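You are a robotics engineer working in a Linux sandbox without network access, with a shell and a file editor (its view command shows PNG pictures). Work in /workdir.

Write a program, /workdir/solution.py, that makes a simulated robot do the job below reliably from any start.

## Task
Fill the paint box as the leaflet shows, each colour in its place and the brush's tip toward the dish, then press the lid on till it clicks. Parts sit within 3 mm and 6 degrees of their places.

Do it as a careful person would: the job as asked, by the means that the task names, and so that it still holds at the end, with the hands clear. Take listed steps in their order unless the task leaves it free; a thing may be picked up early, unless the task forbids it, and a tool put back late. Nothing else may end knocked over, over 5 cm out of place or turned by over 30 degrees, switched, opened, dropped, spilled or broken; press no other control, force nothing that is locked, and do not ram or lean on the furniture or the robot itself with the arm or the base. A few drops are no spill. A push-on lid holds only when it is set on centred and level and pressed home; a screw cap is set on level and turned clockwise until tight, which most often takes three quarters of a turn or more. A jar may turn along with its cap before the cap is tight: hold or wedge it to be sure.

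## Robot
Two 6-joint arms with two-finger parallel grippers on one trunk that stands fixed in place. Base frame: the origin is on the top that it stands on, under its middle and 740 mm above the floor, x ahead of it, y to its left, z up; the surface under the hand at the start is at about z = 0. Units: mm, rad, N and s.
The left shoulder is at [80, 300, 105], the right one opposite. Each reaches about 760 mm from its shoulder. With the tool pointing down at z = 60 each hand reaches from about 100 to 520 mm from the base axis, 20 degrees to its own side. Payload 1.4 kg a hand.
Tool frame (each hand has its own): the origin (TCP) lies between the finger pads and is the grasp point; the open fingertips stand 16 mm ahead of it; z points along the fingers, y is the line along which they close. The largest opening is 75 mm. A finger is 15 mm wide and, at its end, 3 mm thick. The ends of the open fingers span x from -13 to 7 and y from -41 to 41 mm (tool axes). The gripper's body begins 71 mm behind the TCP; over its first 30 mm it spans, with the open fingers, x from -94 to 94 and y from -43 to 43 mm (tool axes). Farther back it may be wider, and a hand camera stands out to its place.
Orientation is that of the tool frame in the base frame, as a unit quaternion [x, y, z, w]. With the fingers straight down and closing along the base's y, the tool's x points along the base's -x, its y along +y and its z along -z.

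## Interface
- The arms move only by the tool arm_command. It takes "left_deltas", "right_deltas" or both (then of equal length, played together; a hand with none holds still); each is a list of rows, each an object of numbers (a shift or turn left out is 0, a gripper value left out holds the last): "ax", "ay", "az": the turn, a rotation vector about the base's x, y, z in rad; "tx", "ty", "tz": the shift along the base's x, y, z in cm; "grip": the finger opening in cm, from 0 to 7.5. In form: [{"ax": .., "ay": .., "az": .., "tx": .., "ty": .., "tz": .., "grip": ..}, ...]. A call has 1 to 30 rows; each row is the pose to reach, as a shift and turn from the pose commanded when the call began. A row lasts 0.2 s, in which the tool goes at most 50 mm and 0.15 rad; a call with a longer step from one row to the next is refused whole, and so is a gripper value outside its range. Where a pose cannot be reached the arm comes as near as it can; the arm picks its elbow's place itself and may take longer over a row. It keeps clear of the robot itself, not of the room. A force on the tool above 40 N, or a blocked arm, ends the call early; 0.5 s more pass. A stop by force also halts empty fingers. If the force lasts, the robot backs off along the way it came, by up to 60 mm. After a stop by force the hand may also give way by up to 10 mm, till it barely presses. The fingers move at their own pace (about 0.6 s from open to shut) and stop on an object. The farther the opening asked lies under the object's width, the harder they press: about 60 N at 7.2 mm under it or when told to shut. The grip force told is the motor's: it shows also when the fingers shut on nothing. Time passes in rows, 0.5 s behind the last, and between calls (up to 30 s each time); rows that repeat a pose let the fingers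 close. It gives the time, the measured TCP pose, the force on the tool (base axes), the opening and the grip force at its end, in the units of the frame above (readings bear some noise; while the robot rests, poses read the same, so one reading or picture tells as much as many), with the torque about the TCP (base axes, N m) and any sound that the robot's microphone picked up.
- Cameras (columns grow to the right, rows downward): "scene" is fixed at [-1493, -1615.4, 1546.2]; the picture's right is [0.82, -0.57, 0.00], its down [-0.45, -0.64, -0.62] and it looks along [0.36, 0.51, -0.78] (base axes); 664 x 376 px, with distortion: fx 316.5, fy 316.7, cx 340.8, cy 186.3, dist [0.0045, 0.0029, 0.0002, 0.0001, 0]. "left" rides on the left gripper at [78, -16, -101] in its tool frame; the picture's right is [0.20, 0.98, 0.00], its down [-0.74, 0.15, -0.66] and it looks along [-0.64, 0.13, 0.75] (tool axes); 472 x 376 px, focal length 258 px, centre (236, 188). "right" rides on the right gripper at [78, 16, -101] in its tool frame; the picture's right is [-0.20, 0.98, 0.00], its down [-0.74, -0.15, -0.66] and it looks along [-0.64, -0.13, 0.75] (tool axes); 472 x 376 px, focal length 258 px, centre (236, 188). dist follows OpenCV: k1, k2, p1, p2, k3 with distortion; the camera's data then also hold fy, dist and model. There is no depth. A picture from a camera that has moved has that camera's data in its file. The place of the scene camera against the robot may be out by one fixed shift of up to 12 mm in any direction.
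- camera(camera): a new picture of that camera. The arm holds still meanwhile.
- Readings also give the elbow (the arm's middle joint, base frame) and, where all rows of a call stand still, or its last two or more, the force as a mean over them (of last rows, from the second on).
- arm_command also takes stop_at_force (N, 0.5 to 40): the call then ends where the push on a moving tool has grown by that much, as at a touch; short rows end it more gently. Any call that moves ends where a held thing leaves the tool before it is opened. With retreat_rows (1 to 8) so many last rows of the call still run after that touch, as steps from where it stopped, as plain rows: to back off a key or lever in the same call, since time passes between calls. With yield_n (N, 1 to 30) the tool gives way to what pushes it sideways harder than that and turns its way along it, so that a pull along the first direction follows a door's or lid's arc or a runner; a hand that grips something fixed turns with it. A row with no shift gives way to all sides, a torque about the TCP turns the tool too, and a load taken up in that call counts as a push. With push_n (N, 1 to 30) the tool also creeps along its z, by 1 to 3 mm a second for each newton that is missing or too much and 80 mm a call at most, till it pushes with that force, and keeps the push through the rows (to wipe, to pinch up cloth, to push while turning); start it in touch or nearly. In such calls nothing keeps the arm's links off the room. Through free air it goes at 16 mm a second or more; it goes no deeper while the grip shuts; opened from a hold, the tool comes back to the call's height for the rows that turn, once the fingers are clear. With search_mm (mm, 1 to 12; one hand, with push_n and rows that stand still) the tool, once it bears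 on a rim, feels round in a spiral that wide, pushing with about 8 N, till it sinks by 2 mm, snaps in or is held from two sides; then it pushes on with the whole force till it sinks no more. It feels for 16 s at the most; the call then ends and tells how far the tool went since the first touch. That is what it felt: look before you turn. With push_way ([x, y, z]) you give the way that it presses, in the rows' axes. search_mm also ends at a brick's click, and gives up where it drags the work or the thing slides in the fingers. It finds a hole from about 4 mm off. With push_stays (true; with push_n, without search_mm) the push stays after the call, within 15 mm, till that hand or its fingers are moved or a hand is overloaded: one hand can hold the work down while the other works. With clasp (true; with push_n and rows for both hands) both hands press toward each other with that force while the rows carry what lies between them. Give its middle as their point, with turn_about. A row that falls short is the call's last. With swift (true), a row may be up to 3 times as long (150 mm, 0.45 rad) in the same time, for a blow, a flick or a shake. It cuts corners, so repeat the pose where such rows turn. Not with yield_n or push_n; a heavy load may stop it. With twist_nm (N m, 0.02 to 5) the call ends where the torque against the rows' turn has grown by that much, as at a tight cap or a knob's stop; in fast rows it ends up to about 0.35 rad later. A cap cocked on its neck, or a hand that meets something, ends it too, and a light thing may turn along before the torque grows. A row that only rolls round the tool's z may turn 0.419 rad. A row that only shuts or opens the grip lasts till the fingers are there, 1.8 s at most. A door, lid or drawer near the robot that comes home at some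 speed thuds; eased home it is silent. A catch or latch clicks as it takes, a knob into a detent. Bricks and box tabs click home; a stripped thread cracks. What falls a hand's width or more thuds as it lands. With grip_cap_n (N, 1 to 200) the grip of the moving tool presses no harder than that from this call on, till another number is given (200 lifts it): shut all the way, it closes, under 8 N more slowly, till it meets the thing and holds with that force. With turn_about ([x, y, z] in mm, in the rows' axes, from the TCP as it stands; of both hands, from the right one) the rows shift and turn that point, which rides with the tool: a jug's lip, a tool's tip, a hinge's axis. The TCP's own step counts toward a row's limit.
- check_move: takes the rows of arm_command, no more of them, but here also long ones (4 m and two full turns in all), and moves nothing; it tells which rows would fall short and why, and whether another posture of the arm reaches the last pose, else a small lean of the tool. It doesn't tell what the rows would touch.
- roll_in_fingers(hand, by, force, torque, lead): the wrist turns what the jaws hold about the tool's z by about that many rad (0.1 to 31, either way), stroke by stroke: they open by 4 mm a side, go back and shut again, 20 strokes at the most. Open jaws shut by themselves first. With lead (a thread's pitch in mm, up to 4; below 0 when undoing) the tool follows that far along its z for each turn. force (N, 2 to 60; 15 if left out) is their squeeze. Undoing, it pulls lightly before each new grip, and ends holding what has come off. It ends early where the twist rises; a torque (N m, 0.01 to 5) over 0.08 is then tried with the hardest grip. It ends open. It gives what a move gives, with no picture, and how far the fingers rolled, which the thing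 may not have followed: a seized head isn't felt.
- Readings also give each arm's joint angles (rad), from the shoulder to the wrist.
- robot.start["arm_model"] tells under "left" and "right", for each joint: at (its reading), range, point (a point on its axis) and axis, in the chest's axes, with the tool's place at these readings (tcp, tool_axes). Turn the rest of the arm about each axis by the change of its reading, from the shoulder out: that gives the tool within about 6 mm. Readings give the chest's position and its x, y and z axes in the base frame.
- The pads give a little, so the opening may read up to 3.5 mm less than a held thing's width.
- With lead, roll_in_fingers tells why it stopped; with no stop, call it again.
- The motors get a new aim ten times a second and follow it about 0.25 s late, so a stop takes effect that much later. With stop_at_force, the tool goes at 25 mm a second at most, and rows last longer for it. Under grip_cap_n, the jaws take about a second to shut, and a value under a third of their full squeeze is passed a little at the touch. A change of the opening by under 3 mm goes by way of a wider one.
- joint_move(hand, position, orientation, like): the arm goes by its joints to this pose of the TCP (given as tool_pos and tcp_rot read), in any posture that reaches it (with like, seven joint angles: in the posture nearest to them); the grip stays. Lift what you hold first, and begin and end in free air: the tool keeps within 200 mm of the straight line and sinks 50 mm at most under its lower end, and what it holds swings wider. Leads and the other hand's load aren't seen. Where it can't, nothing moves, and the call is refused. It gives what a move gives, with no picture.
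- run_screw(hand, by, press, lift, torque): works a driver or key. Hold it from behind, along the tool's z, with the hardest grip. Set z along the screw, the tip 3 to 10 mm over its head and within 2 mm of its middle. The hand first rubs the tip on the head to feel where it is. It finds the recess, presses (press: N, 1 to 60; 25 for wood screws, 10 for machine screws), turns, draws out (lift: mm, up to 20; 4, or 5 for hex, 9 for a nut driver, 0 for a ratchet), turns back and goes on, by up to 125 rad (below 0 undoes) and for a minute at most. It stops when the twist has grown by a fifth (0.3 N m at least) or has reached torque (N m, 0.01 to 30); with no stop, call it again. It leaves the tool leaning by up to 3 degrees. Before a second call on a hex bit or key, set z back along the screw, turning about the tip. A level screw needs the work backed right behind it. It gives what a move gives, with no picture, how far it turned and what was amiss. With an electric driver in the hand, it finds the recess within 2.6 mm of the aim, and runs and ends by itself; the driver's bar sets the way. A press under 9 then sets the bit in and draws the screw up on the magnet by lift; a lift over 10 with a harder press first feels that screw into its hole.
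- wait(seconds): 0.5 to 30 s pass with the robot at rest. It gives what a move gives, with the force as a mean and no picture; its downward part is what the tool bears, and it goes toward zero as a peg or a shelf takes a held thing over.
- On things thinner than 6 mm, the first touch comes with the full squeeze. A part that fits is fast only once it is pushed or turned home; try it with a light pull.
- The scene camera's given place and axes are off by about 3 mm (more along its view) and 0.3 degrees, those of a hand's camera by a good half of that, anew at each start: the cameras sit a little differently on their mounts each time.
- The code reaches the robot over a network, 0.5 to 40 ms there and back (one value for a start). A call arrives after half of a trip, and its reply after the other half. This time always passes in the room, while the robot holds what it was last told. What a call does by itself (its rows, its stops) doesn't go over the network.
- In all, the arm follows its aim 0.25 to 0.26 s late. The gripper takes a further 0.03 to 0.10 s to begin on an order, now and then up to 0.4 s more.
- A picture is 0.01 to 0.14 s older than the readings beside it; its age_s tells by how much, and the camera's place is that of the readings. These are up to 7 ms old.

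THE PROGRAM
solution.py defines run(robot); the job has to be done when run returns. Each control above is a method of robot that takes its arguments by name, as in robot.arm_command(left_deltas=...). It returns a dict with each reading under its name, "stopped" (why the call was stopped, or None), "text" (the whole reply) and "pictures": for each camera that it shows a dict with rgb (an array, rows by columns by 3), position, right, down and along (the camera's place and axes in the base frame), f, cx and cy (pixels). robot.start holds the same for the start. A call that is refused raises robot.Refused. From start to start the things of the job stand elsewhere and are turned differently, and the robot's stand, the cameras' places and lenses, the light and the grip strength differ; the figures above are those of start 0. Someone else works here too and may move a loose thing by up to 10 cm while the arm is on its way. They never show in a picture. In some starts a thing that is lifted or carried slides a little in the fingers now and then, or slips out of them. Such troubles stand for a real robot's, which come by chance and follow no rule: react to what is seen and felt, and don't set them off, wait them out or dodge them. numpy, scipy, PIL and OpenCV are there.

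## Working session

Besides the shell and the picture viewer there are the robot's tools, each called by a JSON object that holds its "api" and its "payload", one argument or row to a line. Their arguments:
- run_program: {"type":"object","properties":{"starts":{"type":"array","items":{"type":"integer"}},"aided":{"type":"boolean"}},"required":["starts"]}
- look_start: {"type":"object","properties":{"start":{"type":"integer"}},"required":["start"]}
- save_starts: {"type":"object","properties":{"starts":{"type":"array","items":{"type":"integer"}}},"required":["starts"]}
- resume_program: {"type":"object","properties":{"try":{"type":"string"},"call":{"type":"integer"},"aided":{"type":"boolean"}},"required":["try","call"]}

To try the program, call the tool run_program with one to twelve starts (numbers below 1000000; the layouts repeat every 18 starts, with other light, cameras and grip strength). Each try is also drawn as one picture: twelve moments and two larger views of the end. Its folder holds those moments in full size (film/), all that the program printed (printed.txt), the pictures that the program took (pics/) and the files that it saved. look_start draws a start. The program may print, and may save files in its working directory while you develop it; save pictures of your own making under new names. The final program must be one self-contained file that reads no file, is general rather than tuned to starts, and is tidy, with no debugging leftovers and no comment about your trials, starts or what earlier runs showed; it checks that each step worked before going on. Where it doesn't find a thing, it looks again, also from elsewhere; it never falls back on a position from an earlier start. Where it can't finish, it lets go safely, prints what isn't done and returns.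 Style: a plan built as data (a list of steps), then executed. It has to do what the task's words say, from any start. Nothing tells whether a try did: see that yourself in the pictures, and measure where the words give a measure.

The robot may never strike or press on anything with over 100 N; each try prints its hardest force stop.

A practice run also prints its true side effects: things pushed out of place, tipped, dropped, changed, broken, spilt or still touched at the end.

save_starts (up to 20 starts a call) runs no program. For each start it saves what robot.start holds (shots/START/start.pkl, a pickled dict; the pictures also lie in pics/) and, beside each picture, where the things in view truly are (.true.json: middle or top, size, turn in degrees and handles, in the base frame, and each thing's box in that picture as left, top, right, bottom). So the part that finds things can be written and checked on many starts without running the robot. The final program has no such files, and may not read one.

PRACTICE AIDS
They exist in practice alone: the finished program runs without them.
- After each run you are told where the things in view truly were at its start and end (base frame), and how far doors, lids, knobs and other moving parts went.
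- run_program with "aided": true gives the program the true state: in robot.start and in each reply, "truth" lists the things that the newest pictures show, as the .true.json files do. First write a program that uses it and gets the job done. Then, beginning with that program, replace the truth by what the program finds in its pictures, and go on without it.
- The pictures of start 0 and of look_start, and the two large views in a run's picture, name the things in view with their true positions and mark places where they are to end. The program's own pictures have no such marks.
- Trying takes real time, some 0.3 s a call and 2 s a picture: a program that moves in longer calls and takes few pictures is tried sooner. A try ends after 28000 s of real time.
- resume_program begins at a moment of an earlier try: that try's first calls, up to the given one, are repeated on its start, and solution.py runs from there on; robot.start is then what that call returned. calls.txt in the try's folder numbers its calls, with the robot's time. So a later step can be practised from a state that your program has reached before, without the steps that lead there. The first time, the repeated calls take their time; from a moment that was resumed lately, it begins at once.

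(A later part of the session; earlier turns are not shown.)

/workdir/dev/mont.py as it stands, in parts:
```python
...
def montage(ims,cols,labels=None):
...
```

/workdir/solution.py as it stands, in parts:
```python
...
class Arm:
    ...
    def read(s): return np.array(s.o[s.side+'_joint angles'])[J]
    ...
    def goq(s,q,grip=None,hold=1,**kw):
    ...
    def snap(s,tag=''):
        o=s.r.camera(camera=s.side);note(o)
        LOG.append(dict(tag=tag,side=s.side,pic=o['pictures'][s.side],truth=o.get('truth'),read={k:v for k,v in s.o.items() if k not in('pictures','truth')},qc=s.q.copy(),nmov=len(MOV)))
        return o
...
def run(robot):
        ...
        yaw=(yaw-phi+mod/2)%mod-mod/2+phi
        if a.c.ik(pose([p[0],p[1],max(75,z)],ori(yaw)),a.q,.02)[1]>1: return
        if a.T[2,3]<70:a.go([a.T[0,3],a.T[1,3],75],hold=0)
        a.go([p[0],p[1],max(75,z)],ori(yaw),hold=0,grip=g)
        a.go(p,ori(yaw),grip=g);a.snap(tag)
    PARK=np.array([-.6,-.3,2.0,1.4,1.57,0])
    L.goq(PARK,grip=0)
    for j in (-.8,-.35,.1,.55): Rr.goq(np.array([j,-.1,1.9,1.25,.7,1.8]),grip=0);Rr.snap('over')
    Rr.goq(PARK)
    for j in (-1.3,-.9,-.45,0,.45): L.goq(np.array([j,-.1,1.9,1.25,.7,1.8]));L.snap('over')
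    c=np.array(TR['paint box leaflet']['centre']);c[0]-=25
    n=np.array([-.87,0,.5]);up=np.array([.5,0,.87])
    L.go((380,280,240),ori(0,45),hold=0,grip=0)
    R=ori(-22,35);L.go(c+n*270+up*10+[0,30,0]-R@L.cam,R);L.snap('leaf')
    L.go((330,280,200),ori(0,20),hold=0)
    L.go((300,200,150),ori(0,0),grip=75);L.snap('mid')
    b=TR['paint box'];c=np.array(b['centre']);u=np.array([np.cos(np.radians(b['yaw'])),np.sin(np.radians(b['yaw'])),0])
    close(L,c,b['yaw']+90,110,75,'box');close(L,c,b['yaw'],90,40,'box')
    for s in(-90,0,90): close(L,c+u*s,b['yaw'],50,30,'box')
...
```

View /tmp/m.png

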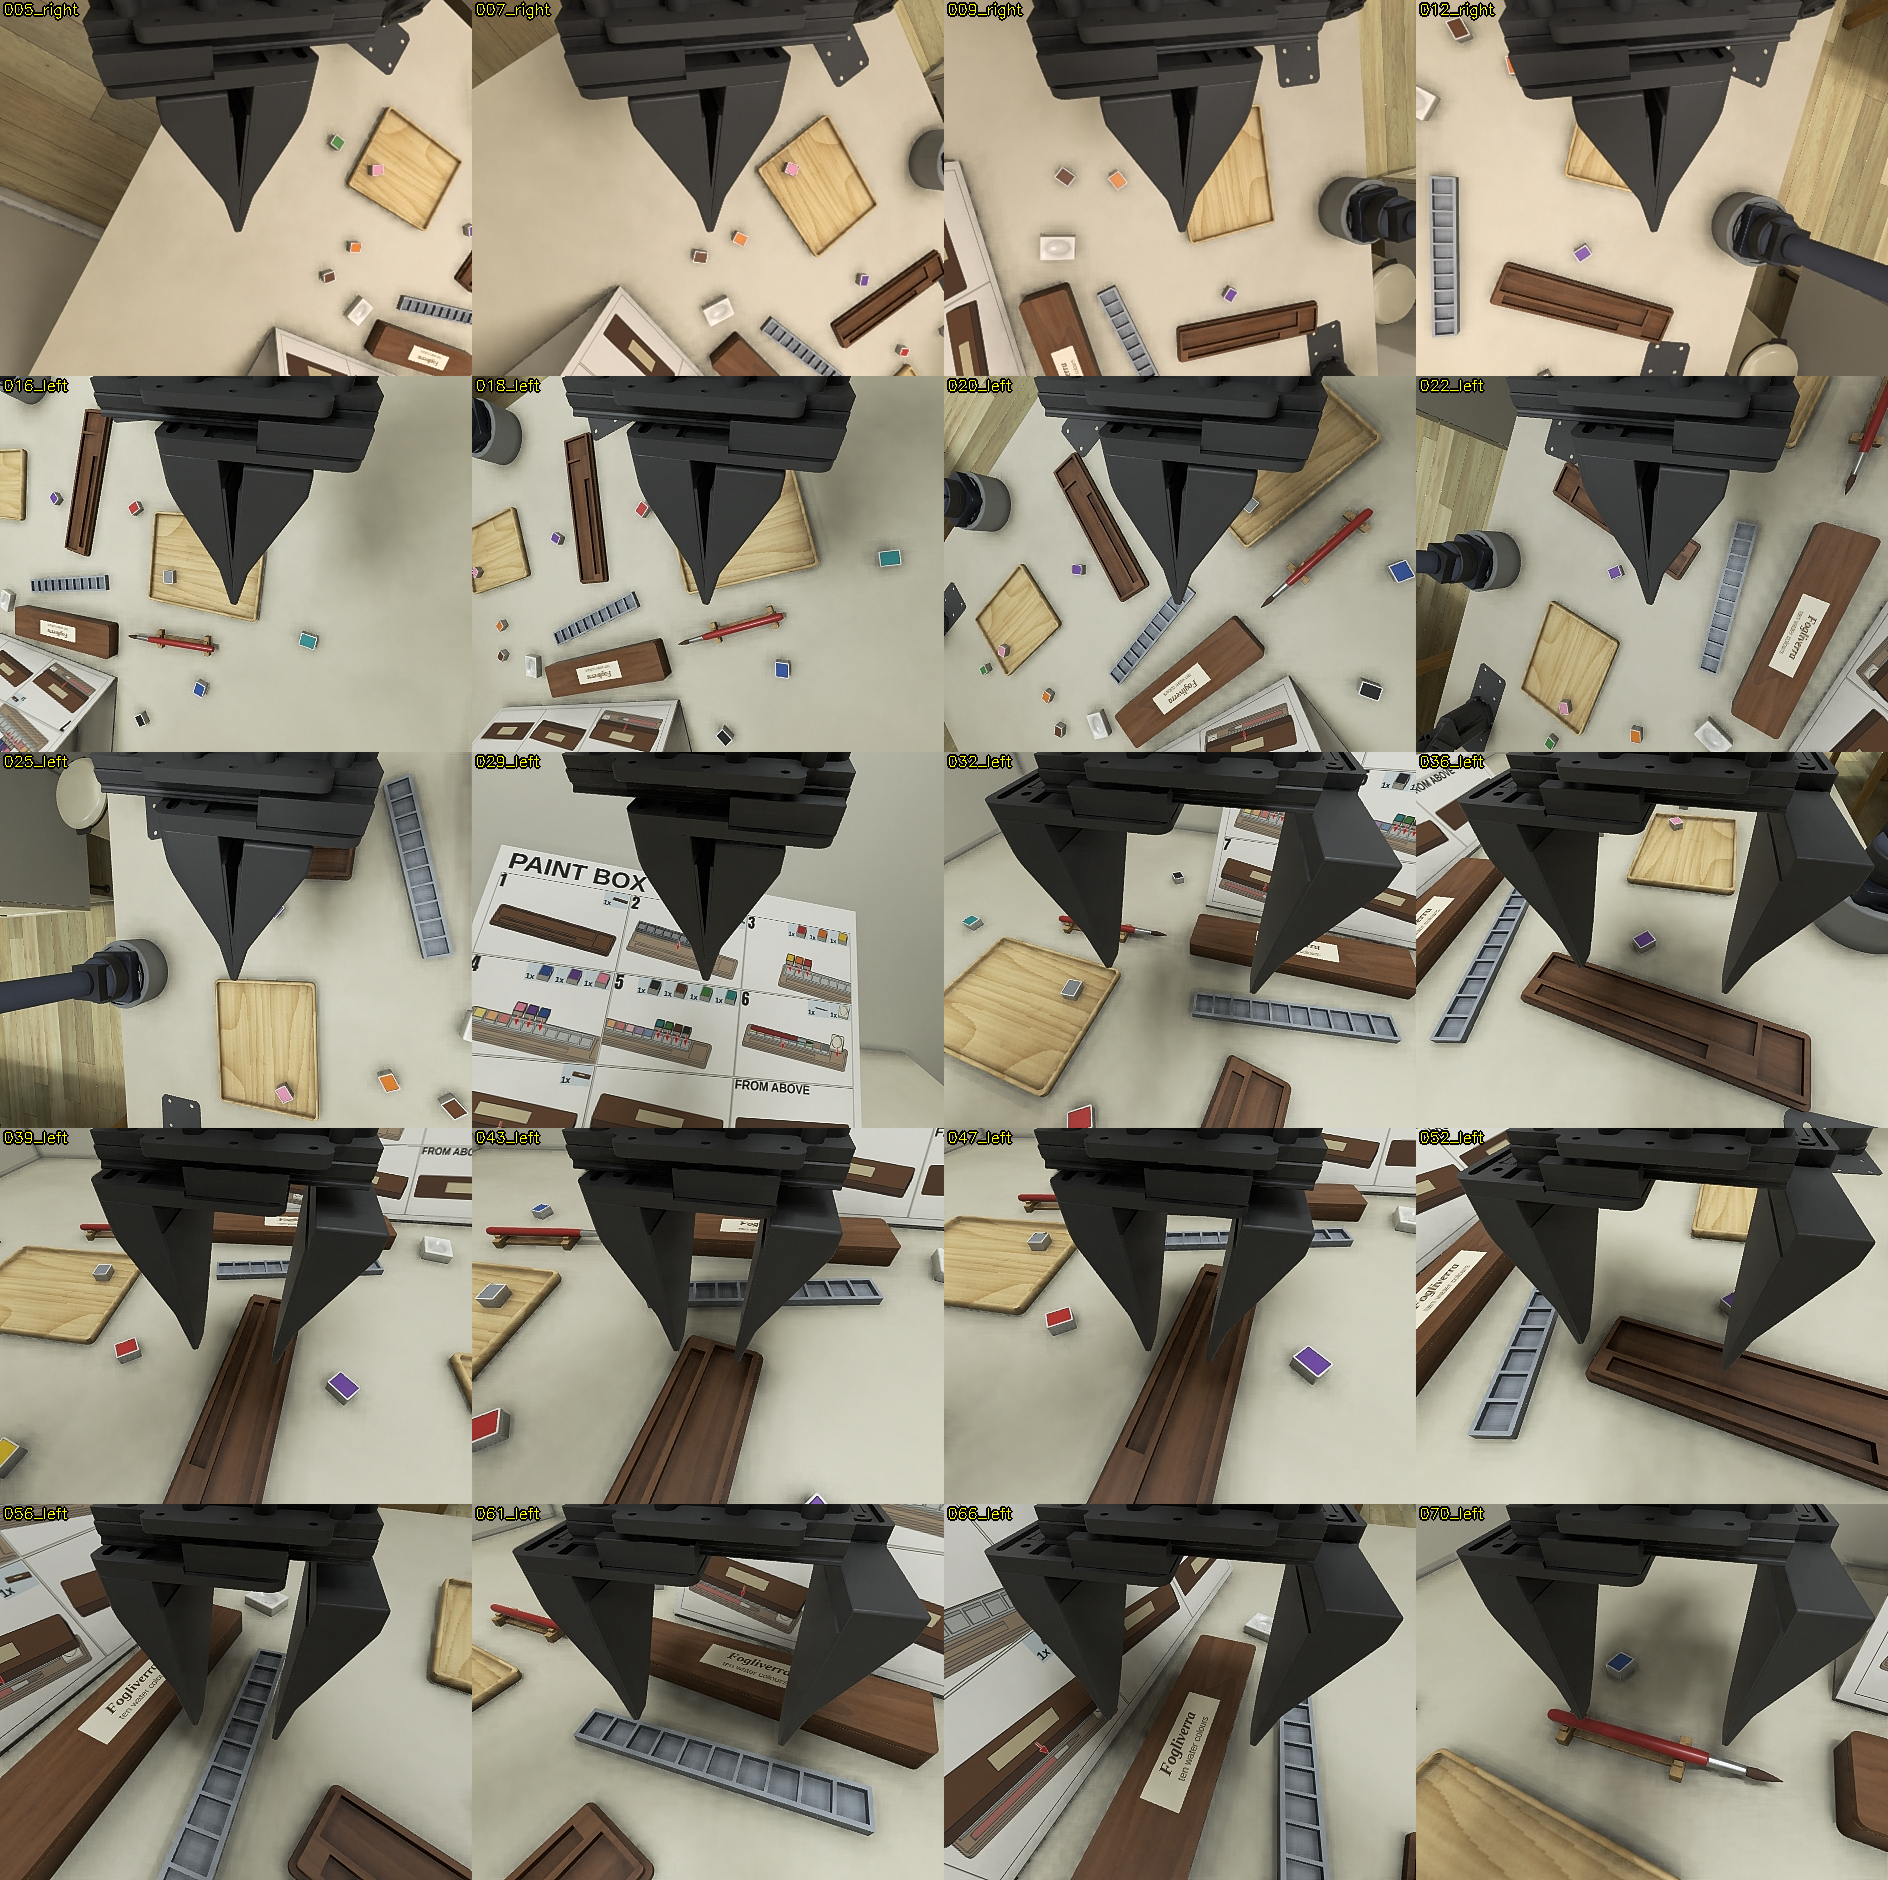

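```bash
cd /workdir; python3 - <<'EOF'
s=open('solution.py').read()
s=s.replace("""    Rr.goq(PARK)
    for j""","""    for j in (.1,-.6): Rr.goq(np.array([j,-.5,2.1,1.45,.7,1.3]));Rr.snap('over')
    Rr.goq(np.array([.6,-.3,2.0,1.35,2.44,-1.4]));Rr.snap('over')
    Rr.goq(PARK)
    for j""")
s=s.replace("""    c=np.array(TR['paint box leaflet']""","""    for j in (-.3,-1.0): L.goq(np.array([j,-.5,2.1,1.45,.7,1.3]));L.snap('over')
    for j in (-.1,.6): L.goq(np.array([j,-.1,1.9,1.3,2.44,-1.5]));L.snap('over')
    c=np.array(TR['paint box leaflet']""")
open('solution.py','w').write(s)
EOF
cp solution.py dev/collect1.py
```

```text
(no output)
```

{"api": "run_program", "payload": {
  "starts": [2,3,4,5,6,7,8,9,10,11,12,13],
  "aided": true
}}

```text
start 2: the program ran to its end; ended at 143 s after 109 calls; force stops 0; side effects: none; picture: runs/008_start2/film.png
truly, at the start (base frame, mm): paint box middle [234.0, 186.0, 5.0], turned 6.0 degrees; pan rail middle [500.0, 357.0, 4.0], turned -89.0 degrees; mixing dish middle [380.0, 107.0, 6.0], turned -72.0 degrees; paint brush middle [421.0, 332.0, 13.0], turned -90.0 degrees; paint box lid middle [468.0, 88.0, 10.0], turned 80.0 degrees; brush rest middle [421.0, 354.0, 6.0], turned -90.0 degrees; grey paint pan middle [326.0, 340.0, 10.0], turned -83.0 degrees; paint pan tray middle [299.0, 390.0, 6.0], turned -90.0 degrees; paint pan tray middle [299.0, -100.0, 6.0], turned -90.0 degrees; paint box leaflet middle [634.0, 92.0, 133.0], turned -91.0 degrees
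truly, at the end (base frame, mm): paint box middle [234.0, 186.0, 5.0], turned 6.0 degrees; pan rail middle [500.0, 357.0, 4.0], turned -89.0 degrees; pink paint pan middle [272.0, -251.0, 6.0], turned -103.0 degrees; teal paint pan middle [304.0, 263.0, 6.0], turned -149.0 degrees; black paint pan middle [255.0, 264.0, 6.0], turned -136.0 degrees; paint brush middle [421.0, 332.0, 13.0], turned -90.0 degrees; paint box lid middle [468.0, 88.0, 10.0], turned 80.0 degrees; paint pan tray middle [299.0, 390.0, 6.0], turned -90.0 degrees; brush rest middle [421.0, 354.0, 6.0], turned -90.0 degrees; paint pan tray middle [299.0, -100.0, 6.0], turned -90.0 degrees

start 3: the program ran to its end; ended at 155 s after 134 calls; force stops 0; side effects: none; picture: runs/008_start3/film.png
truly, at the start (base frame, mm): paint box middle [241.0, 189.0, 5.0], turned 85.0 degrees; pan rail middle [334.0, 154.0, 4.0], turned -91.0 degrees; yellow paint pan middle [456.0, 289.0, 6.0], turned -26.0 degrees; red paint pan middle [394.0, 481.0, 6.0], turned -48.0 degrees; paint brush middle [393.0, 352.0, 13.0], turned -94.0 degrees; paint box lid middle [415.0, 107.0, 10.0], turned -87.0 degrees; brush rest middle [394.0, 374.0, 6.0], turned -94.0 degrees; paint box leaflet middle [593.0, 195.0, 133.0], turned -90.0 degrees; paint pan tray middle [249.0, 440.0, 6.0], turned -90.0 degrees; paint pan tray middle [249.0, -50.0, 6.0], turned -90.0 degrees
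truly, at the end (base frame, mm): paint box middle [203.0, 217.0, 5.0], turned 84.0 degrees; pan rail middle [334.0, 154.0, 4.0], turned -91.0 degrees; teal paint pan middle [106.0, 471.0, 6.0], turned -115.0 degrees; black paint pan middle [300.0, 571.0, 6.0], turned 87.0 degrees; paint box lid middle [415.0, 107.0, 10.0], turned -87.0 degrees; paint pan tray middle [249.0, 440.0, 6.0], turned -90.0 degrees; paint pan tray middle [249.0, -50.0, 6.0], turned -90.0 degrees; paint box leaflet middle [593.0, 195.0, 133.0], turned -90.0 degrees

start 4: the program ran to its end; ended at 162 s after 137 calls; force stops 0; side effects: none; picture: runs/008_start4/film.png
truly, at the start (base frame, mm): paint box middle [254.0, 74.0, 5.0], turned -90.0 degrees; pan rail middle [313.0, 132.0, 4.0], turned -90.0 degrees; yellow paint pan middle [413.0, 466.0, 6.0], turned 125.0 degrees; pink paint pan middle [465.0, 88.0, 6.0], turned 15.0 degrees; teal paint pan middle [385.0, 196.0, 6.0], turned 33.0 degrees; black paint pan middle [362.0, 343.0, 6.0], turned -80.0 degrees; mixing dish middle [153.0, 70.0, 6.0], turned -28.0 degrees; paint brush middle [440.0, 263.0, 13.0], turned -102.0 degrees; paint box lid middle [396.0, 44.0, 10.0], turned 85.0 degrees; brush rest middle [444.0, 284.0, 6.0], turned -102.0 degrees; paint pan tray middle [249.0, 340.0, 6.0], turned -90.0 degrees; paint pan tray middle [262.0, -166.0, 6.0], turned -81.0 degrees; paint box leaflet middle [593.0, 92.0, 133.0], turned -89.0 degrees
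truly, at the end (base frame, mm): paint box middle [254.0, 74.0, 5.0], turned -90.0 degrees; pan rail middle [313.0, 132.0, 4.0], turned -90.0 degrees; orange paint pan middle [177.0, -6.0, 6.0], turned -6.0 degrees; red paint pan middle [176.0, 156.0, 6.0], turned -85.0 degrees; purple paint pan middle [100.0, -91.0, 6.0], turned 114.0 degrees; black paint pan middle [362.0, 343.0, 6.0], turned -80.0 degrees; mixing dish middle [153.0, 70.0, 6.0], turned -28.0 degrees; paint brush middle [440.0, 263.0, 13.0], turned -102.0 degrees; paint box lid middle [396.0, 44.0, 10.0], turned 85.0 degrees; paint pan tray middle [249.0, 340.0, 6.0], turned -90.0 degrees; grey paint pan middle [276.0, 290.0, 10.0], turned -83.0 degrees; paint pan tray middle [262.0, -166.0, 6.0], turned -81.0 degrees; brush rest middle [444.0, 284.0, 6.0], turned -102.0 degrees

start 5: the program ran to its end; ended at 142 s after 124 calls; force stops 0; side effects: none; picture: runs/008_start5/film.png
truly, at the start (base frame, mm): paint box middle [294.0, 145.0, 5.0], turned -90.0 degrees; pan rail middle [381.0, 187.0, 4.0], turned -91.0 degrees; yellow paint pan middle [385.0, 511.0, 6.0], turned 148.0 degrees; purple paint pan middle [502.0, -104.0, 6.0], turned -95.0 degrees; black paint pan middle [427.0, 297.0, 6.0], turned 170.0 degrees; paint brush middle [432.0, 400.0, 13.0], turned -75.0 degrees; paint box lid middle [466.0, 135.0, 10.0], turned -83.0 degrees; grey paint pan middle [326.0, 340.0, 10.0], turned -83.0 degrees; brush rest middle [426.0, 421.0, 6.0], turned -75.0 degrees; paint pan tray middle [299.0, 390.0, 6.0], turned -90.0 degrees; paint pan tray middle [299.0, -100.0, 6.0], turned -90.0 degrees; paint box leaflet middle [650.0, 256.0, 133.0], turned -91.0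 degrees
truly, at the end (base frame, mm): paint box middle [294.0, 145.0, 5.0], turned -90.0 degrees; pan rail middle [381.0, 187.0, 4.0], turned -91.0 degrees; teal paint pan middle [346.0, 167.0, 6.0], turned 0.0 degrees; green paint pan middle [378.0, 25.0, 6.0], turned 95.0 degrees; black paint pan middle [427.0, 297.0, 6.0], turned 170.0 degrees; paint brush middle [432.0, 400.0, 13.0], turned -75.0 degrees; paint box lid middle [466.0, 135.0, 10.0], turned -83.0 degrees; paint pan tray middle [299.0, 390.0, 6.0], turned -90.0 degrees; grey paint pan middle [326.0, 340.0, 10.0], turned -83.0 degrees; brush rest middle [426.0, 421.0, 6.0], turned -75.0 degrees; paint pan tray middle [299.0, -100.0, 6.0], turned -90.0 degrees

start 6: the program crashed; ended at 53 s after 38 calls; force stops 0; side effects: none; picture: runs/008_start6/film.png
truly, at the start (base frame, mm): paint box middle [294.0, 145.0, 5.0], turned -90.0 degrees; pan rail middle [371.0, 151.0, 4.0], turned -94.0 degrees; orange paint pan middle [375.0, 19.0, 6.0], turned -78.0 degrees; red paint pan middle [349.0, 290.0, 6.0], turned 91.0 degrees; pink paint pan middle [161.0, -94.0, 6.0], turned 162.0 degrees; purple paint pan middle [404.0, -57.0, 6.0], turned 35.0 degrees; teal paint pan middle [213.0, 96.0, 6.0], turned -82.0 degrees; green paint pan middle [166.0, -226.0, 6.0], turned 177.0 degrees; brown paint pan middle [121.0, -93.0, 6.0], turned 116.0 degrees; black paint pan middle [322.0, 404.0, 10.0], turned -20.0 degrees; mixing dish middle [462.0, -62.0, 6.0], turned -5.0 degrees; paint brush middle [487.0, 368.0, 13.0], turned -105.0 degrees; paint box lid middle [456.0, 103.0, 10.0], turned -88.0 degrees; grey paint pan middle [326.0, 340.0, 10.0], turned -83.0 degrees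; brush rest middle [493.0, 390.0, 6.0], turned -105.0 degrees; paint pan tray middle [299.0, 390.0, 6.0], turned -90.0 degrees
truly, at the end (base frame, mm): paint box middle [294.0, 145.0, 5.0], turned -90.0 degrees; pan rail middle [371.0, 151.0, 4.0], turned -94.0 degrees; yellow paint pan middle [330.0, 517.0, 6.0], turned 106.0 degrees; orange paint pan middle [375.0, 19.0, 6.0], turned -78.0 degrees; red paint pan middle [349.0, 290.0, 6.0], turned 91.0 degrees; pink paint pan middle [161.0, -94.0, 6.0], turned 162.0 degrees; purple paint pan middle [404.0, -57.0, 6.0], turned 35.0 degrees; teal paint pan middle [213.0, 96.0, 6.0], turned -82.0 degrees; green paint pan middle [166.0, -226.0, 6.0], turned 177.0 degrees; brown paint pan middle [121.0, -93.0, 6.0], turned 116.0 degrees; black paint pan middle [322.0, 404.0, 10.0], turned -20.0 degrees; mixing dish middle [462.0, -62.0, 6.0], turned -5.0 degrees; paint brush middle [487.0, 368.0, 13.0], turned -105.0 degrees; paint box lid middle [456.0, 103.0, 10.0], turned -88.0 degrees; grey paint pan middle [326.0, 340.0, 10.0], turned -83.0 degrees; paint pan tray middle [299.0, 390.0, 6.0], turned -90.0 degrees
Traceback (most recent call last):
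  File "solution.py", line 94, in run
    c=np.array(TR['paint box leaflet']['centre']);c[0]-=25
               ~~^^^^^^^^^^^^^^^^^^^^^
KeyError: 'paint box leaflet'

start 7: the program ran to its end; ended at 133 s after 113 calls; force stops 0; side effects: none; picture: runs/008_start7/film.png
truly, at the start (base frame, mm): paint box middle [192.0, 187.0, 5.0], turned -177.0 degrees; pan rail middle [396.0, 153.0, 4.0], turned -94.0 degrees; yellow paint pan middle [345.0, 235.0, 6.0], turned 179.0 degrees; blue paint pan middle [325.0, 418.0, 6.0], turned -2.0 degrees; teal paint pan middle [589.0, 383.0, 6.0], turned -135.0 degrees; green paint pan middle [462.0, -100.0, 6.0], turned -53.0 degrees; mixing dish middle [425.0, -195.0, 6.0], turned -177.0 degrees; paint brush middle [422.0, 407.0, 13.0], turned -89.0 degrees; paint box lid middle [461.0, 119.0, 10.0], turned -91.0 degrees; brush rest middle [421.0, 429.0, 6.0], turned -89.0 degrees; paint pan tray middle [244.0, 413.0, 6.0], turned -82.0 degrees; paint pan tray middle [299.0, -100.0, 6.0], turned -90.0 degrees; paint box leaflet middle [622.0, 111.0, 133.0], turned -85.0 degrees
truly, at the end (base frame, mm): paint box middle [192.0, 187.0, 5.0], turned -177.0 degrees; blue paint pan middle [325.0, 418.0, 6.0], turned -2.0 degrees; black paint pan middle [226.0, 431.0, 10.0], turned -143.0 degrees; paint brush middle [422.0, 407.0, 13.0], turned -89.0 degrees; paint box lid middle [461.0, 119.0, 10.0], turned -91.0 degrees; paint pan tray middle [244.0, 413.0, 6.0], turned -82.0 degrees; grey paint pan middle [278.0, 367.0, 10.0], turned -75.0 degrees; brush rest middle [421.0, 429.0, 6.0], turned -89.0 degrees; paint pan tray middle [299.0, -100.0, 6.0], turned -90.0 degrees

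start 8: the program ran to its end; ended at 135 s after 116 calls; force stops 0; side effects: none; picture: runs/008_start8/film.png
truly, at the start (base frame, mm): paint box middle [320.0, 125.0, 5.0], turned -88.0 degrees; pan rail middle [218.0, 102.0, 4.0], turned 87.0 degrees; black paint pan middle [462.0, 321.0, 6.0], turned -175.0 degrees; paint brush middle [404.0, 380.0, 13.0], turned -88.0 degrees; paint box lid middle [462.0, 148.0, 10.0], turned 91.0 degrees; brush rest middle [403.0, 402.0, 6.0], turned -88.0 degrees; paint pan tray middle [259.0, 398.0, 6.0], turned -100.0 degrees; paint pan tray middle [259.0, -133.0, 6.0], turned -82.0 degrees; paint box leaflet middle [645.0, 136.0, 133.0], turned -92.0 degrees
truly, at the end (base frame, mm): paint box middle [320.0, 125.0, 5.0], turned -88.0 degrees; pan rail middle [218.0, 102.0, 4.0], turned 87.0 degrees; yellow paint pan middle [311.0, 547.0, 6.0], turned -42.0 degrees; teal paint pan middle [209.0, 339.0, 10.0], turned 88.0 degrees; paint brush middle [404.0, 380.0, 13.0], turned -88.0 degrees; paint box lid middle [462.0, 148.0, 10.0], turned 91.0 degrees; paint pan tray middle [259.0, 398.0, 6.0], turned -100.0 degrees; grey paint pan middle [276.0, 344.0, 10.0], turned -93.0 degrees; brush rest middle [403.0, 402.0, 6.0], turned -88.0 degrees; paint pan tray middle [259.0, -133.0, 6.0], turned -82.0 degrees

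start 9: the program ran to its end; ended at 142 s after 114 calls; force stops 0; side effects: none; picture: runs/008_start9/film.png
truly, at the start (base frame, mm): paint box middle [204.0, 119.0, 5.0], turned -35.0 degrees; pan rail middle [386.0, 180.0, 4.0], turned -86.0 degrees; blue paint pan middle [479.0, 468.0, 6.0], turned 8.0 degrees; brown paint pan middle [481.0, -152.0, 6.0], turned 32.0 degrees; paint brush middle [416.0, 373.0, 13.0], turned -104.0 degrees; paint box lid middle [467.0, 148.0, 10.0], turned -93.0 degrees; grey paint pan middle [326.0, 340.0, 10.0], turned -83.0 degrees; brush rest middle [422.0, 394.0, 6.0], turned -104.0 degrees; paint pan tray middle [299.0, 390.0, 6.0], turned -90.0 degrees; paint pan tray middle [341.0, -118.0, 6.0], turned -86.0 degrees; paint box leaflet middle [634.0, 176.0, 133.0], turned -91.0 degrees
truly, at the end (base frame, mm): paint box middle [204.0, 119.0, 5.0], turned -35.0 degrees; pan rail middle [386.0, 180.0, 4.0], turned -86.0 degrees; yellow paint pan middle [262.0, 543.0, 6.0], turned -145.0 degrees; red paint pan middle [182.0, 374.0, 6.0], turned 66.0 degrees; teal paint pan middle [348.0, 539.0, 6.0], turned -146.0 degrees; black paint pan middle [215.0, 422.0, 6.0], turned 169.0 degrees; paint box lid middle [467.0, 148.0, 10.0], turned -93.0 degrees; paint pan tray middle [299.0, 390.0, 6.0], turned -90.0 degrees; brush rest middle [422.0, 394.0, 6.0], turned -104.0 degrees; paint pan tray middle [341.0, -118.0, 6.0], turned -86.0 degrees

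start 10: the program ran to its end; ended at 143 s after 119 calls; force stops 0; side effects: none; picture: runs/008_start10/film.png
truly, at the start (base frame, mm): paint box middle [199.0, 104.0, 5.0], turned -89.0 degrees; pan rail middle [273.0, 97.0, 4.0], turned -90.0 degrees; paint box lid middle [384.0, 96.0, 10.0], turned -96.0 degrees; paint pan tray middle [199.0, 340.0, 6.0], turned -90.0 degrees; paint box leaflet middle [543.0, 95.0, 133.0], turned -90.0 degrees; paint pan tray middle [199.0, -150.0, 6.0], turned -90.0 degrees
truly, at the end (base frame, mm): paint box middle [224.0, 73.0, 5.0], turned -89.0 degrees; pan rail middle [273.0, 97.0, 4.0], turned -90.0 degrees; red paint pan middle [140.0, 507.0, 6.0], turned -136.0 degrees; blue paint pan middle [208.0, 466.0, 6.0], turned -99.0 degrees; brown paint pan middle [286.0, -279.0, 6.0], turned -75.0 degrees; black paint pan middle [320.0, 495.0, 6.0], turned 96.0 degrees; paint box lid middle [384.0, 96.0, 10.0], turned -96.0 degrees; paint pan tray middle [199.0, 340.0, 6.0], turned -90.0 degrees; paint pan tray middle [199.0, -150.0, 6.0], turned -90.0 degrees
NOTE ["right hand out of reach, approached as far as the arm can: row 11 (row 11: the arm would meet the robot's body; short by 6.0 mm and 0.157 rad)"]
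NOTE ["right hand out of reach, approached as far as the arm can: row 1 (row 1: the arm would meet the robot's body; short by 6.0 mm and 0.122 rad)"]

start 11: the program ran to its end; ended at 155 s after 129 calls; force stops 0; side effects: none; picture: runs/008_start11/film.png
truly, at the start (base frame, mm): paint box middle [200.0, 37.0, 5.0], turned 161.0 degrees; pan rail middle [373.0, 119.0, 4.0], turned -93.0 degrees; yellow paint pan middle [493.0, 257.0, 6.0], turned 128.0 degrees; orange paint pan middle [429.0, -171.0, 6.0], turned -101.0 degrees; red paint pan middle [386.0, 377.0, 6.0], turned 99.0 degrees; pink paint pan middle [485.0, -141.0, 6.0], turned -76.0 degrees; black paint pan middle [505.0, 184.0, 6.0], turned 95.0 degrees; paint brush middle [447.0, 316.0, 13.0], turned -83.0 degrees; paint box lid middle [443.0, 98.0, 10.0], turned -88.0 degrees; brush rest middle [444.0, 338.0, 6.0], turned -83.0 degrees; paint pan tray middle [299.0, -150.0, 6.0], turned -90.0 degrees; paint pan tray middle [222.0, 371.0, 6.0], turned -64.0 degrees; paint box leaflet middle [650.0, 112.0, 133.0], turned -91.0 degrees
truly, at the end (base frame, mm): paint box middle [200.0, 37.0, 5.0], turned 161.0 degrees; pan rail middle [373.0, 119.0, 4.0], turned -93.0 degrees; orange paint pan middle [429.0, -171.0, 6.0], turned -101.0 degrees; red paint pan middle [386.0, 377.0, 6.0], turned 99.0 degrees; teal paint pan middle [229.0, 379.0, 10.0], turned -165.0 degrees; paint brush middle [447.0, 316.0, 13.0], turned -83.0 degrees; paint box lid middle [443.0, 98.0, 10.0], turned -88.0 degrees; paint pan tray middle [222.0, 371.0, 6.0], turned -64.0 degrees; grey paint pan middle [268.0, 338.0, 10.0], turned -57.0 degrees; brush rest middle [444.0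, 338.0, 6.0], turned -83.0 degrees; paint pan tray middle [299.0, -150.0, 6.0], turned -90.0 degrees

start 12: the program ran to its end; ended at 148 s after 114 calls; force stops 0; side effects: none; picture: runs/008_start12/film.png
truly, at the start (base frame, mm): paint box middle [244.0, 245.0, 5.0], turned -90.0 degrees; pan rail middle [348.0, 259.0, 4.0], turned -98.0 degrees; black paint pan middle [333.0, 440.0, 6.0], turned 105.0 degrees; paint brush middle [435.0, 451.0, 13.0], turned -83.0 degrees; paint box lid middle [425.0, 216.0, 10.0], turned -90.0 degrees; paint box leaflet middle [589.0, 237.0, 133.0], turned -90.0 degrees; brush rest middle [433.0, 473.0, 6.0], turned -83.0 degrees; paint pan tray middle [249.0, 490.0, 6.0], turned -90.0 degrees; paint pan tray middle [249.0, 0.0, 6.0], turned -90.0 degrees
truly, at the end (base frame, mm): paint box middle [244.0, 245.0, 5.0], turned -90.0 degrees; pan rail middle [355.0, 350.0, 4.0], turned -99.0 degrees; yellow paint pan middle [277.0, 387.0, 6.0], turned 94.0 degrees; red paint pan middle [183.0, 345.0, 6.0], turned -37.0 degrees; teal paint pan middle [127.0, 523.0, 6.0], turned 147.0 degrees; black paint pan middle [333.0, 440.0, 6.0], turned 105.0 degrees; paint box lid middle [425.0, 216.0, 10.0], turned -90.0 degrees; grey paint pan middle [276.0, 440.0, 10.0], turned -83.0 degrees; paint pan tray middle [249.0, 490.0, 6.0], turned -90.0 degrees; brush rest middle [433.0, 473.0, 6.0], turned -83.0 degrees; paint pan tray middle [249.0, 0.0, 6.0], turned -90.0 degrees; paint box leaflet middle [589.0, 237.0, 133.0], turned -90.0 degrees

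start 13: the program ran to its end; ended at 156 s after 133 calls; force stops 0; side effects: none; picture: runs/008_start13/film.png
truly, at the start (base frame, mm): paint box middle [254.0, 160.0, 5.0], turned -75.0 degrees; pan rail middle [379.0, 160.0, 4.0], turned -90.0 degrees; yellow paint pan middle [249.0, 554.0, 6.0], turned -169.0 degrees; red paint pan middle [381.0, 429.0, 6.0], turned 39.0 degrees; blue paint pan middle [376.0, 389.0, 6.0], turned -179.0 degrees; black paint pan middle [479.0, 365.0, 6.0], turned -56.0 degrees; mixing dish middle [556.0, -85.0, 6.0], turned 85.0 degrees; paint brush middle [427.0, 382.0, 13.0], turned -98.0 degrees; paint box lid middle [459.0, 145.0, 10.0], turned -90.0 degrees; grey paint pan middle [326.0, 340.0, 10.0], turned -83.0 degrees; brush rest middle [430.0, 404.0, 6.0], turned -98.0 degrees; paint pan tray middle [299.0, 390.0, 6.0], turned -90.0 degrees; paint box leaflet middle [607.0, 188.0, 133.0], turned -89.0 degrees; paint pan tray middle [338.0, -104.0, 6.0], turned -107.0 degrees
truly, at the end (base frame, mm): paint box middle [254.0, 160.0, 5.0], turned -75.0 degrees; pan rail middle [379.0, 160.0, 4.0], turned -90.0 degrees; yellow paint pan middle [249.0, 554.0, 6.0], turned -169.0 degrees; pink paint pan middle [339.0, 55.0, 6.0], turned -148.0 degrees; green paint pan middle [405.0, 105.0, 6.0], turned 139.0 degrees; mixing dish middle [556.0, -85.0, 6.0], turned 85.0 degrees; paint box lid middle [459.0, 145.0, 10.0], turned -90.0 degrees; paint pan tray middle [299.0, 390.0, 6.0], turned -90.0 degrees; paint pan tray middle [338.0, -104.0, 6.0], turned -107.0 degrees
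```

{"api": "run_program", "payload": {
  "starts": [14,15,16,17,18,19],
  "aided": true
}}

```text
start 14: the program ran to its end; ended at 152 s after 132 calls; force stops 0; side effects: none; picture: runs/009_start14/film.png
truly, at the start (base frame, mm): paint box middle [290.0, 30.0, 5.0], turned -89.0 degrees; pan rail middle [376.0, 41.0, 4.0], turned -93.0 degrees; yellow paint pan middle [478.0, 202.0, 6.0], turned 164.0 degrees; orange paint pan middle [362.0, -230.0, 6.0], turned -141.0 degrees; green paint pan middle [396.0, -146.0, 6.0], turned -66.0 degrees; brown paint pan middle [342.0, -364.0, 6.0], turned -95.0 degrees; black paint pan middle [362.0, 214.0, 6.0], turned 162.0 degrees; mixing dish middle [457.0, -174.0, 6.0], turned -147.0 degrees; paint brush middle [443.0, 306.0, 13.0], turned -87.0 degrees; paint box lid middle [456.0, 43.0, 10.0], turned -87.0 degrees; brush rest middle [442.0, 328.0, 6.0], turned -87.0 degrees; paint pan tray middle [284.0, 288.0, 6.0], turned -62.0 degrees; paint pan tray middle [277.0, -223.0, 6.0], turned -83.0 degrees; paint box leaflet middle [618.0, 59.0, 133.0], turned -87.0 degrees
truly, at the end (base frame, mm): paint box middle [290.0, 30.0, 5.0], turned -89.0 degrees; pan rail middle [376.0, 41.0, 4.0], turned -93.0 degrees; orange paint pan middle [362.0, -230.0, 6.0], turned -141.0 degrees; pink paint pan middle [351.0, -84.0, 6.0], turned 116.0 degrees; green paint pan middle [396.0, -146.0, 6.0], turned -66.0 degrees; brown paint pan middle [342.0, -364.0, 6.0], turned -95.0 degrees; black paint pan middle [362.0, 214.0, 6.0], turned 162.0 degrees; mixing dish middle [457.0, -174.0, 6.0], turned -147.0 degrees; paint brush middle [443.0, 306.0, 13.0], turned -87.0 degrees; paint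 box lid middle [456.0, 43.0, 10.0], turned -87.0 degrees; paint pan tray middle [284.0, 288.0, 6.0], turned -62.0 degrees; grey paint pan middle [331.0, 257.0, 10.0], turned -55.0 degrees; paint pan tray middle [277.0, -223.0, 6.0], turned -83.0 degrees; brush rest middle [442.0, 328.0, 6.0], turned -87.0 degrees

start 15: the program ran to its end; ended at 150 s after 118 calls; force stops 0; side effects: none; picture: runs/009_start15/film.png
truly, at the start (base frame, mm): paint box middle [310.0, 226.0, 5.0], turned -88.0 degrees; pan rail middle [379.0, 260.0, 4.0], turned -90.0 degrees; blue paint pan middle [406.0, 350.0, 6.0], turned 160.0 degrees; teal paint pan middle [424.0, 523.0, 6.0], turned 173.0 degrees; paint brush middle [473.0, 410.0, 13.0], turned -82.0 degrees; paint box lid middle [450.0, 185.0, 10.0], turned -97.0 degrees; brush rest middle [470.0, 432.0, 6.0], turned -82.0 degrees; paint box leaflet middle [617.0, 198.0, 133.0], turned -89.0 degrees; paint pan tray middle [187.0, 499.0, 6.0], turned -75.0 degrees; paint pan tray middle [272.0, -26.0, 6.0], turned -71.0 degrees
truly, at the end (base frame, mm): paint box middle [310.0, 226.0, 5.0], turned -88.0 degrees; pan rail middle [379.0, 260.0, 4.0], turned -90.0 degrees; yellow paint pan middle [327.0, 525.0, 6.0], turned 170.0 degrees; black paint pan middle [177.0, 600.0, 6.0], turned -166.0 degrees; paint box lid middle [450.0, 185.0, 10.0], turned -97.0 degrees; grey paint pan middle [226.0, 457.0, 10.0], turned -68.0 degrees; paint pan tray middle [187.0, 499.0, 6.0], turned -75.0 degrees; paint pan tray middle [272.0, -26.0, 6.0], turned -71.0 degrees

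start 16: the program ran to its end; ended at 152 s after 127 calls; force stops 0; side effects: none; picture: runs/009_start16/film.png
truly, at the start (base frame, mm): paint box middle [307.0, 52.0, 5.0], turned -87.0 degrees; pan rail middle [379.0, 60.0, 4.0], turned -90.0 degrees; orange paint pan middle [493.0, -185.0, 6.0], turned -21.0 degrees; purple paint pan middle [443.0, -118.0, 6.0], turned -63.0 degrees; blue paint pan middle [420.0, 410.0, 6.0], turned -71.0 degrees; green paint pan middle [432.0, -199.0, 6.0], turned 36.0 degrees; black paint pan middle [386.0, 228.0, 6.0], turned -154.0 degrees; mixing dish middle [141.0, -28.0, 6.0], turned -137.0 degrees; paint brush middle [457.0, 259.0, 13.0], turned -122.0 degrees; paint box lid middle [436.0, 50.0, 10.0], turned -90.0 degrees; brush rest middle [468.0, 278.0, 6.0], turned -122.0 degrees; paint pan tray middle [299.0, 290.0, 6.0], turned -90.0 degrees; paint pan tray middle [299.0, -200.0, 6.0], turned -90.0 degrees; paint box leaflet middle [637.0, 25.0, 133.0], turned -90.0 degrees
truly, at the end (base frame, mm): paint box middle [307.0, 52.0, 5.0], turned -87.0 degrees; pan rail middle [379.0, 60.0, 4.0], turned -90.0 degrees; yellow paint pan middle [181.0, 36.0, 6.0], turned 180.0 degrees; red paint pan middle [195.0, 211.0, 6.0], turned -99.0 degrees; pink paint pan middle [126.0, 28.0, 6.0], turned 92.0 degrees; teal paint pan middle [146.0, 110.0, 6.0], turned 32.0 degrees; brown paint pan middle [320.0, -254.0, 10.0], turned -153.0 degrees; black paint pan middle [386.0, 228.0, 6.0], turned -154.0 degrees; mixing dish middle [141.0, -28.0, 6.0], turned -137.0 degrees; paint brush middle [457.0, 259.0, 13.0], turned -122.0 degrees; paint box lid middle [436.0, 50.0, 10.0], turned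 -90.0 degrees; paint pan tray middle [299.0, 290.0, 6.0], turned -90.0 degrees; grey paint pan middle [326.0, 240.0, 10.0], turned -83.0 degrees; paint pan tray middle [299.0, -200.0, 6.0], turned -90.0 degrees; brush rest middle [468.0, 278.0, 6.0], turned -122.0 degrees
unreachable [501.  24. 239.] 15

start 17: the program ran to its end; ended at 145 s after 121 calls; force stops 0; side effects: none; picture: runs/009_start17/film.png
truly, at the start (base frame, mm): paint box middle [294.0, 145.0, 5.0], turned -90.0 degrees; pan rail middle [363.0, 136.0, 4.0], turned -91.0 degrees; blue paint pan middle [398.0, 272.0, 6.0], turned -155.0 degrees; teal paint pan middle [512.0, 154.0, 6.0], turned -99.0 degrees; green paint pan middle [436.0, -116.0, 6.0], turned 75.0 degrees; paint brush middle [442.0, 380.0, 13.0], turned -102.0 degrees; paint box lid middle [459.0, 145.0, 10.0], turned -90.0 degrees; grey paint pan middle [326.0, 340.0, 10.0], turned -83.0 degrees; brush rest middle [446.0, 401.0, 6.0], turned -102.0 degrees; paint pan tray middle [299.0, 390.0, 6.0], turned -90.0 degrees; paint pan tray middle [294.0, -129.0, 6.0], turned -86.0 degrees; paint box leaflet middle [637.0, 114.0, 133.0], turned -91.0 degrees
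truly, at the end (base frame, mm): paint box middle [294.0, 145.0, 5.0], turned -90.0 degrees; pan rail middle [363.0, 136.0, 4.0], turned -91.0 degrees; red paint pan middle [235.0, 186.0, 6.0], turned -21.0 degrees; purple paint pan middle [464.0, -48.0, 6.0], turned -118.0 degrees; green paint pan middle [436.0, -116.0, 6.0], turned 75.0 degrees; black paint pan middle [540.0, 430.0, 6.0], turned -110.0 degrees; mixing dish middle [182.0, 194.0, 6.0], turned 177.0 degrees; paint brush middle [442.0, 380.0, 13.0], turned -102.0 degrees; paint box lid middle [459.0, 145.0, 10.0], turned -90.0 degrees; paint pan tray middle [299.0, 390.0, 6.0], turned -90.0 degrees; grey paint pan middle [326.0, 340.0, 10.0], turned -83.0 degrees; brush rest middle [446.0, 401.0, 6.0], turned -102.0 degrees; paint pan tray middle [294.0, -129.0, 6.0], turned -86.0 degrees

start 18: the program ran to its end; ended at 136 s after 116 calls; force stops 0; side effects: none; picture: runs/009_start18/film.png
truly, at the start (base frame, mm): paint box middle [194.0, 157.0, 5.0], turned 171.0 degrees; pan rail middle [373.0, 118.0, 4.0], turned -79.0 degrees; teal paint pan middle [375.0, 545.0, 6.0], turned -7.0 degrees; brown paint pan middle [404.0, -136.0, 6.0], turned -139.0 degrees; black paint pan middle [565.0, 306.0, 6.0], turned -53.0 degrees; mixing dish middle [433.0, -52.0, 6.0], turned -105.0 degrees; paint brush middle [423.0, 347.0, 13.0], turned -84.0 degrees; paint box lid middle [455.0, 120.0, 10.0], turned -87.0 degrees; grey paint pan middle [326.0, 340.0, 10.0], turned -83.0 degrees; brush rest middle [421.0, 369.0, 6.0], turned -84.0 degrees; paint pan tray middle [299.0, 390.0, 6.0], turned -90.0 degrees; paint pan tray middle [200.0, -96.0, 6.0], turned -90.0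 degrees; paint box leaflet middle [607.0, 33.0, 133.0], turned -91.0 degrees
truly, at the end (base frame, mm): paint box middle [194.0, 157.0, 5.0], turned 171.0 degrees; pan rail middle [373.0, 118.0, 4.0], turned -79.0 degrees; blue paint pan middle [481.0, 405.0, 6.0], turned 77.0 degrees; teal paint pan middle [375.0, 545.0, 6.0], turned -7.0 degrees; mixing dish middle [433.0, -52.0, 6.0], turned -105.0 degrees; paint brush middle [423.0, 347.0, 13.0], turned -84.0 degrees; paint box lid middle [455.0, 120.0, 10.0], turned -87.0 degrees; paint pan tray middle [299.0, 390.0, 6.0], turned -90.0 degrees; brush rest middle [421.0, 369.0, 6.0], turned -84.0 degrees; paint pan tray middle [200.0, -96.0, 6.0], turned -90.0 degrees

start 19: the program ran to its end; ended at 140 s after 121 calls; force stops 0; side effects: none; picture: runs/009_start19/film.png
truly, at the start (base frame, mm): paint box middle [262.0, 144.0, 5.0], turned -83.0 degrees; pan rail middle [372.0, 140.0, 4.0], turned -89.0 degrees; red paint pan middle [324.0, 376.0, 10.0], turned 173.0 degrees; blue paint pan middle [411.0, 316.0, 6.0], turned 104.0 degrees; teal paint pan middle [383.0, 273.0, 6.0], turned -64.0 degrees; brown paint pan middle [432.0, 133.0, 6.0], turned -34.0 degrees; black paint pan middle [463.0, 510.0, 6.0], turned 86.0 degrees; paint brush middle [472.0, 362.0, 13.0], turned -89.0 degrees; paint box lid middle [497.0, 99.0, 10.0], turned -87.0 degrees; brush rest middle [472.0, 384.0, 6.0], turned -89.0 degrees; paint pan tray middle [277.0, 378.0, 6.0], turned -90.0 degrees; paint pan tray middle [299.0, -100.0, 6.0], turned -90.0 degrees; paint box leaflet middle [643.0, 145.0, 133.0], turned -90.0 degrees
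truly, at the end (base frame, mm): paint box middle [262.0, 144.0, 5.0], turned -83.0 degrees; pan rail middle [372.0, 140.0, 4.0], turned -89.0 degrees; orange paint pan middle [140.0, 3.0, 6.0], turned -82.0 degrees; red paint pan middle [324.0, 376.0, 10.0], turned 173.0 degrees; pink paint pan middle [158.0, 84.0, 6.0], turned 13.0 degrees; purple paint pan middle [179.0, -40.0, 6.0], turned -61.0 degrees; blue paint pan middle [411.0, 316.0, 6.0], turned 104.0 degrees; teal paint pan middle [383.0, 273.0, 6.0], turned -64.0 degrees; green paint pan middle [171.0, 228.0, 6.0], turned -106.0 degrees; mixing dish middle [426.0, 10.0, 6.0], turned -25.0 degrees; paint brush middle [472.0, 362.0, 13.0], turned -89.0 degrees; paint box lid middle [497.0, 99.0, 10.0], turned -87.0 degrees; paint pan tray middle [277.0, 378.0, 6.0], turned -90.0 degrees; grey paint pan middle [304.0, 328.0, 10.0], turned -83.0 degrees; brush rest middle [472.0, 384.0, 6.0], turned -89.0 degrees; paint pan tray middle [299.0, -100.0, 6.0], turned -90.0 degrees
```

```bash
ls /workdir/runs
```

```text
002_start1
003_start0
004_start1
004_start19
004_start5
004_start9
005_start1
005_start19
005_start5
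006_start0
006_start1
006_start2
007_start0
007_start1
008_start10
008_start11
008_start12
008_start13
008_start2
008_start3
008_start4
008_start5
008_start6
008_start7
008_start8
008_start9
009_start14
009_start15
009_start16
009_start17
009_start18
009_start19
```

```bash
cd /workdir
cat > dev/data.py <<'EOF'
import pickle,glob,re
def runs(pat=('007','008','009')):
    out={}
    for p in pat:
        for f in glob.glob(f'/workdir/runs/{p}_start*/log.pkl'):
            out[int(re.search(r'start(\d+)',f).group(1))]=f
    return {k:pickle.load(open(out[k],'rb')) for k in sorted(out)}
EOF
cat > /tmp/a.py <<'EOF'
import sys;sys.path.insert(0,'/workdir/dev')
from data import *;from mont import *;import json
D=runs()
COL=dict(yellow=(0,220,255),orange=(0,130,255),red=(0,0,220),pink=(190,130,255),purple=(180,40,130),blue=(220,60,0),teal=(160,160,0),green=(0,150,0),brown=(30,60,120),black=(0,0,0),grey=(130,130,130))
ims=[];L=[];lab=[]
for s in range(18):
    tr=D[s]['truth'] if s in D else {t['name']:t for t in json.load(open(f'shots/{s}/pics/000_scene.true.json'))['things']}
    if s==0: tr=D[18]['truth']
    im=np.full((340,540,3),255,np.uint8)
    P=lambda x,y:(int((660-y)/2),int((680-x)/2))
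    for y in(300,-300): cv2.circle(im,P(60,y),230,(200,200,200));cv2.circle(im,P(60,y),25,(90,90,90),-1)
    cv2.circle(im,P(0,0),30,(90,90,90),-1)
    for n,t in sorted(tr.items(),key=lambda a:-a[1]['size'][0]):
        b=cv2.boxPoints((tuple(t['centre'][:2]),tuple(t['size'][:2]),t['yaw']));pts=np.array([P(*p) for p in b])
        c=COL.get(n.split()[0])
        if c is not None: cv2.fillPoly(im,[pts],c)
        else: cv2.polylines(im,[pts],True,(0,0,255) if n=='paint box' else (255,0,0) if 'rail' in n else (0,0,0))
        if n in('paint box','paint brush','paint box lid'):
            a=np.radians(t['yaw']);cv2.circle(im,P(t['centre'][0]+.45*t['size'][0]*np.cos(a),t['centre'][1]+.45*t['size'][0]*np.sin(a)),3,(0,0,255),-1)
    ims.append(cv2.resize(im,None,fx=.85,fy=.85,interpolation=cv2.INTER_AREA))
    miss=[c for c in COL if c+' paint pan' not in tr]
    if miss: print(s,miss)
cv2.imwrite('/tmp/m.png',montage(ims,4,list(map(str,range(18)))))
for s in D:
    if s<18:
        e=[e for e in D[s]['log'] if e['tag']=='leaf'][0];L.append(e['pic']['rgb'][::-1,::-1,::-1][170:350,:420]);lab.append(s)
cv2.imwrite('/tmp/m2.png',montage(L,4,lab))
EOF
python3 /tmp/a.py
```

```text
1 ['yellow']
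6 ['yellow', 'blue']
```

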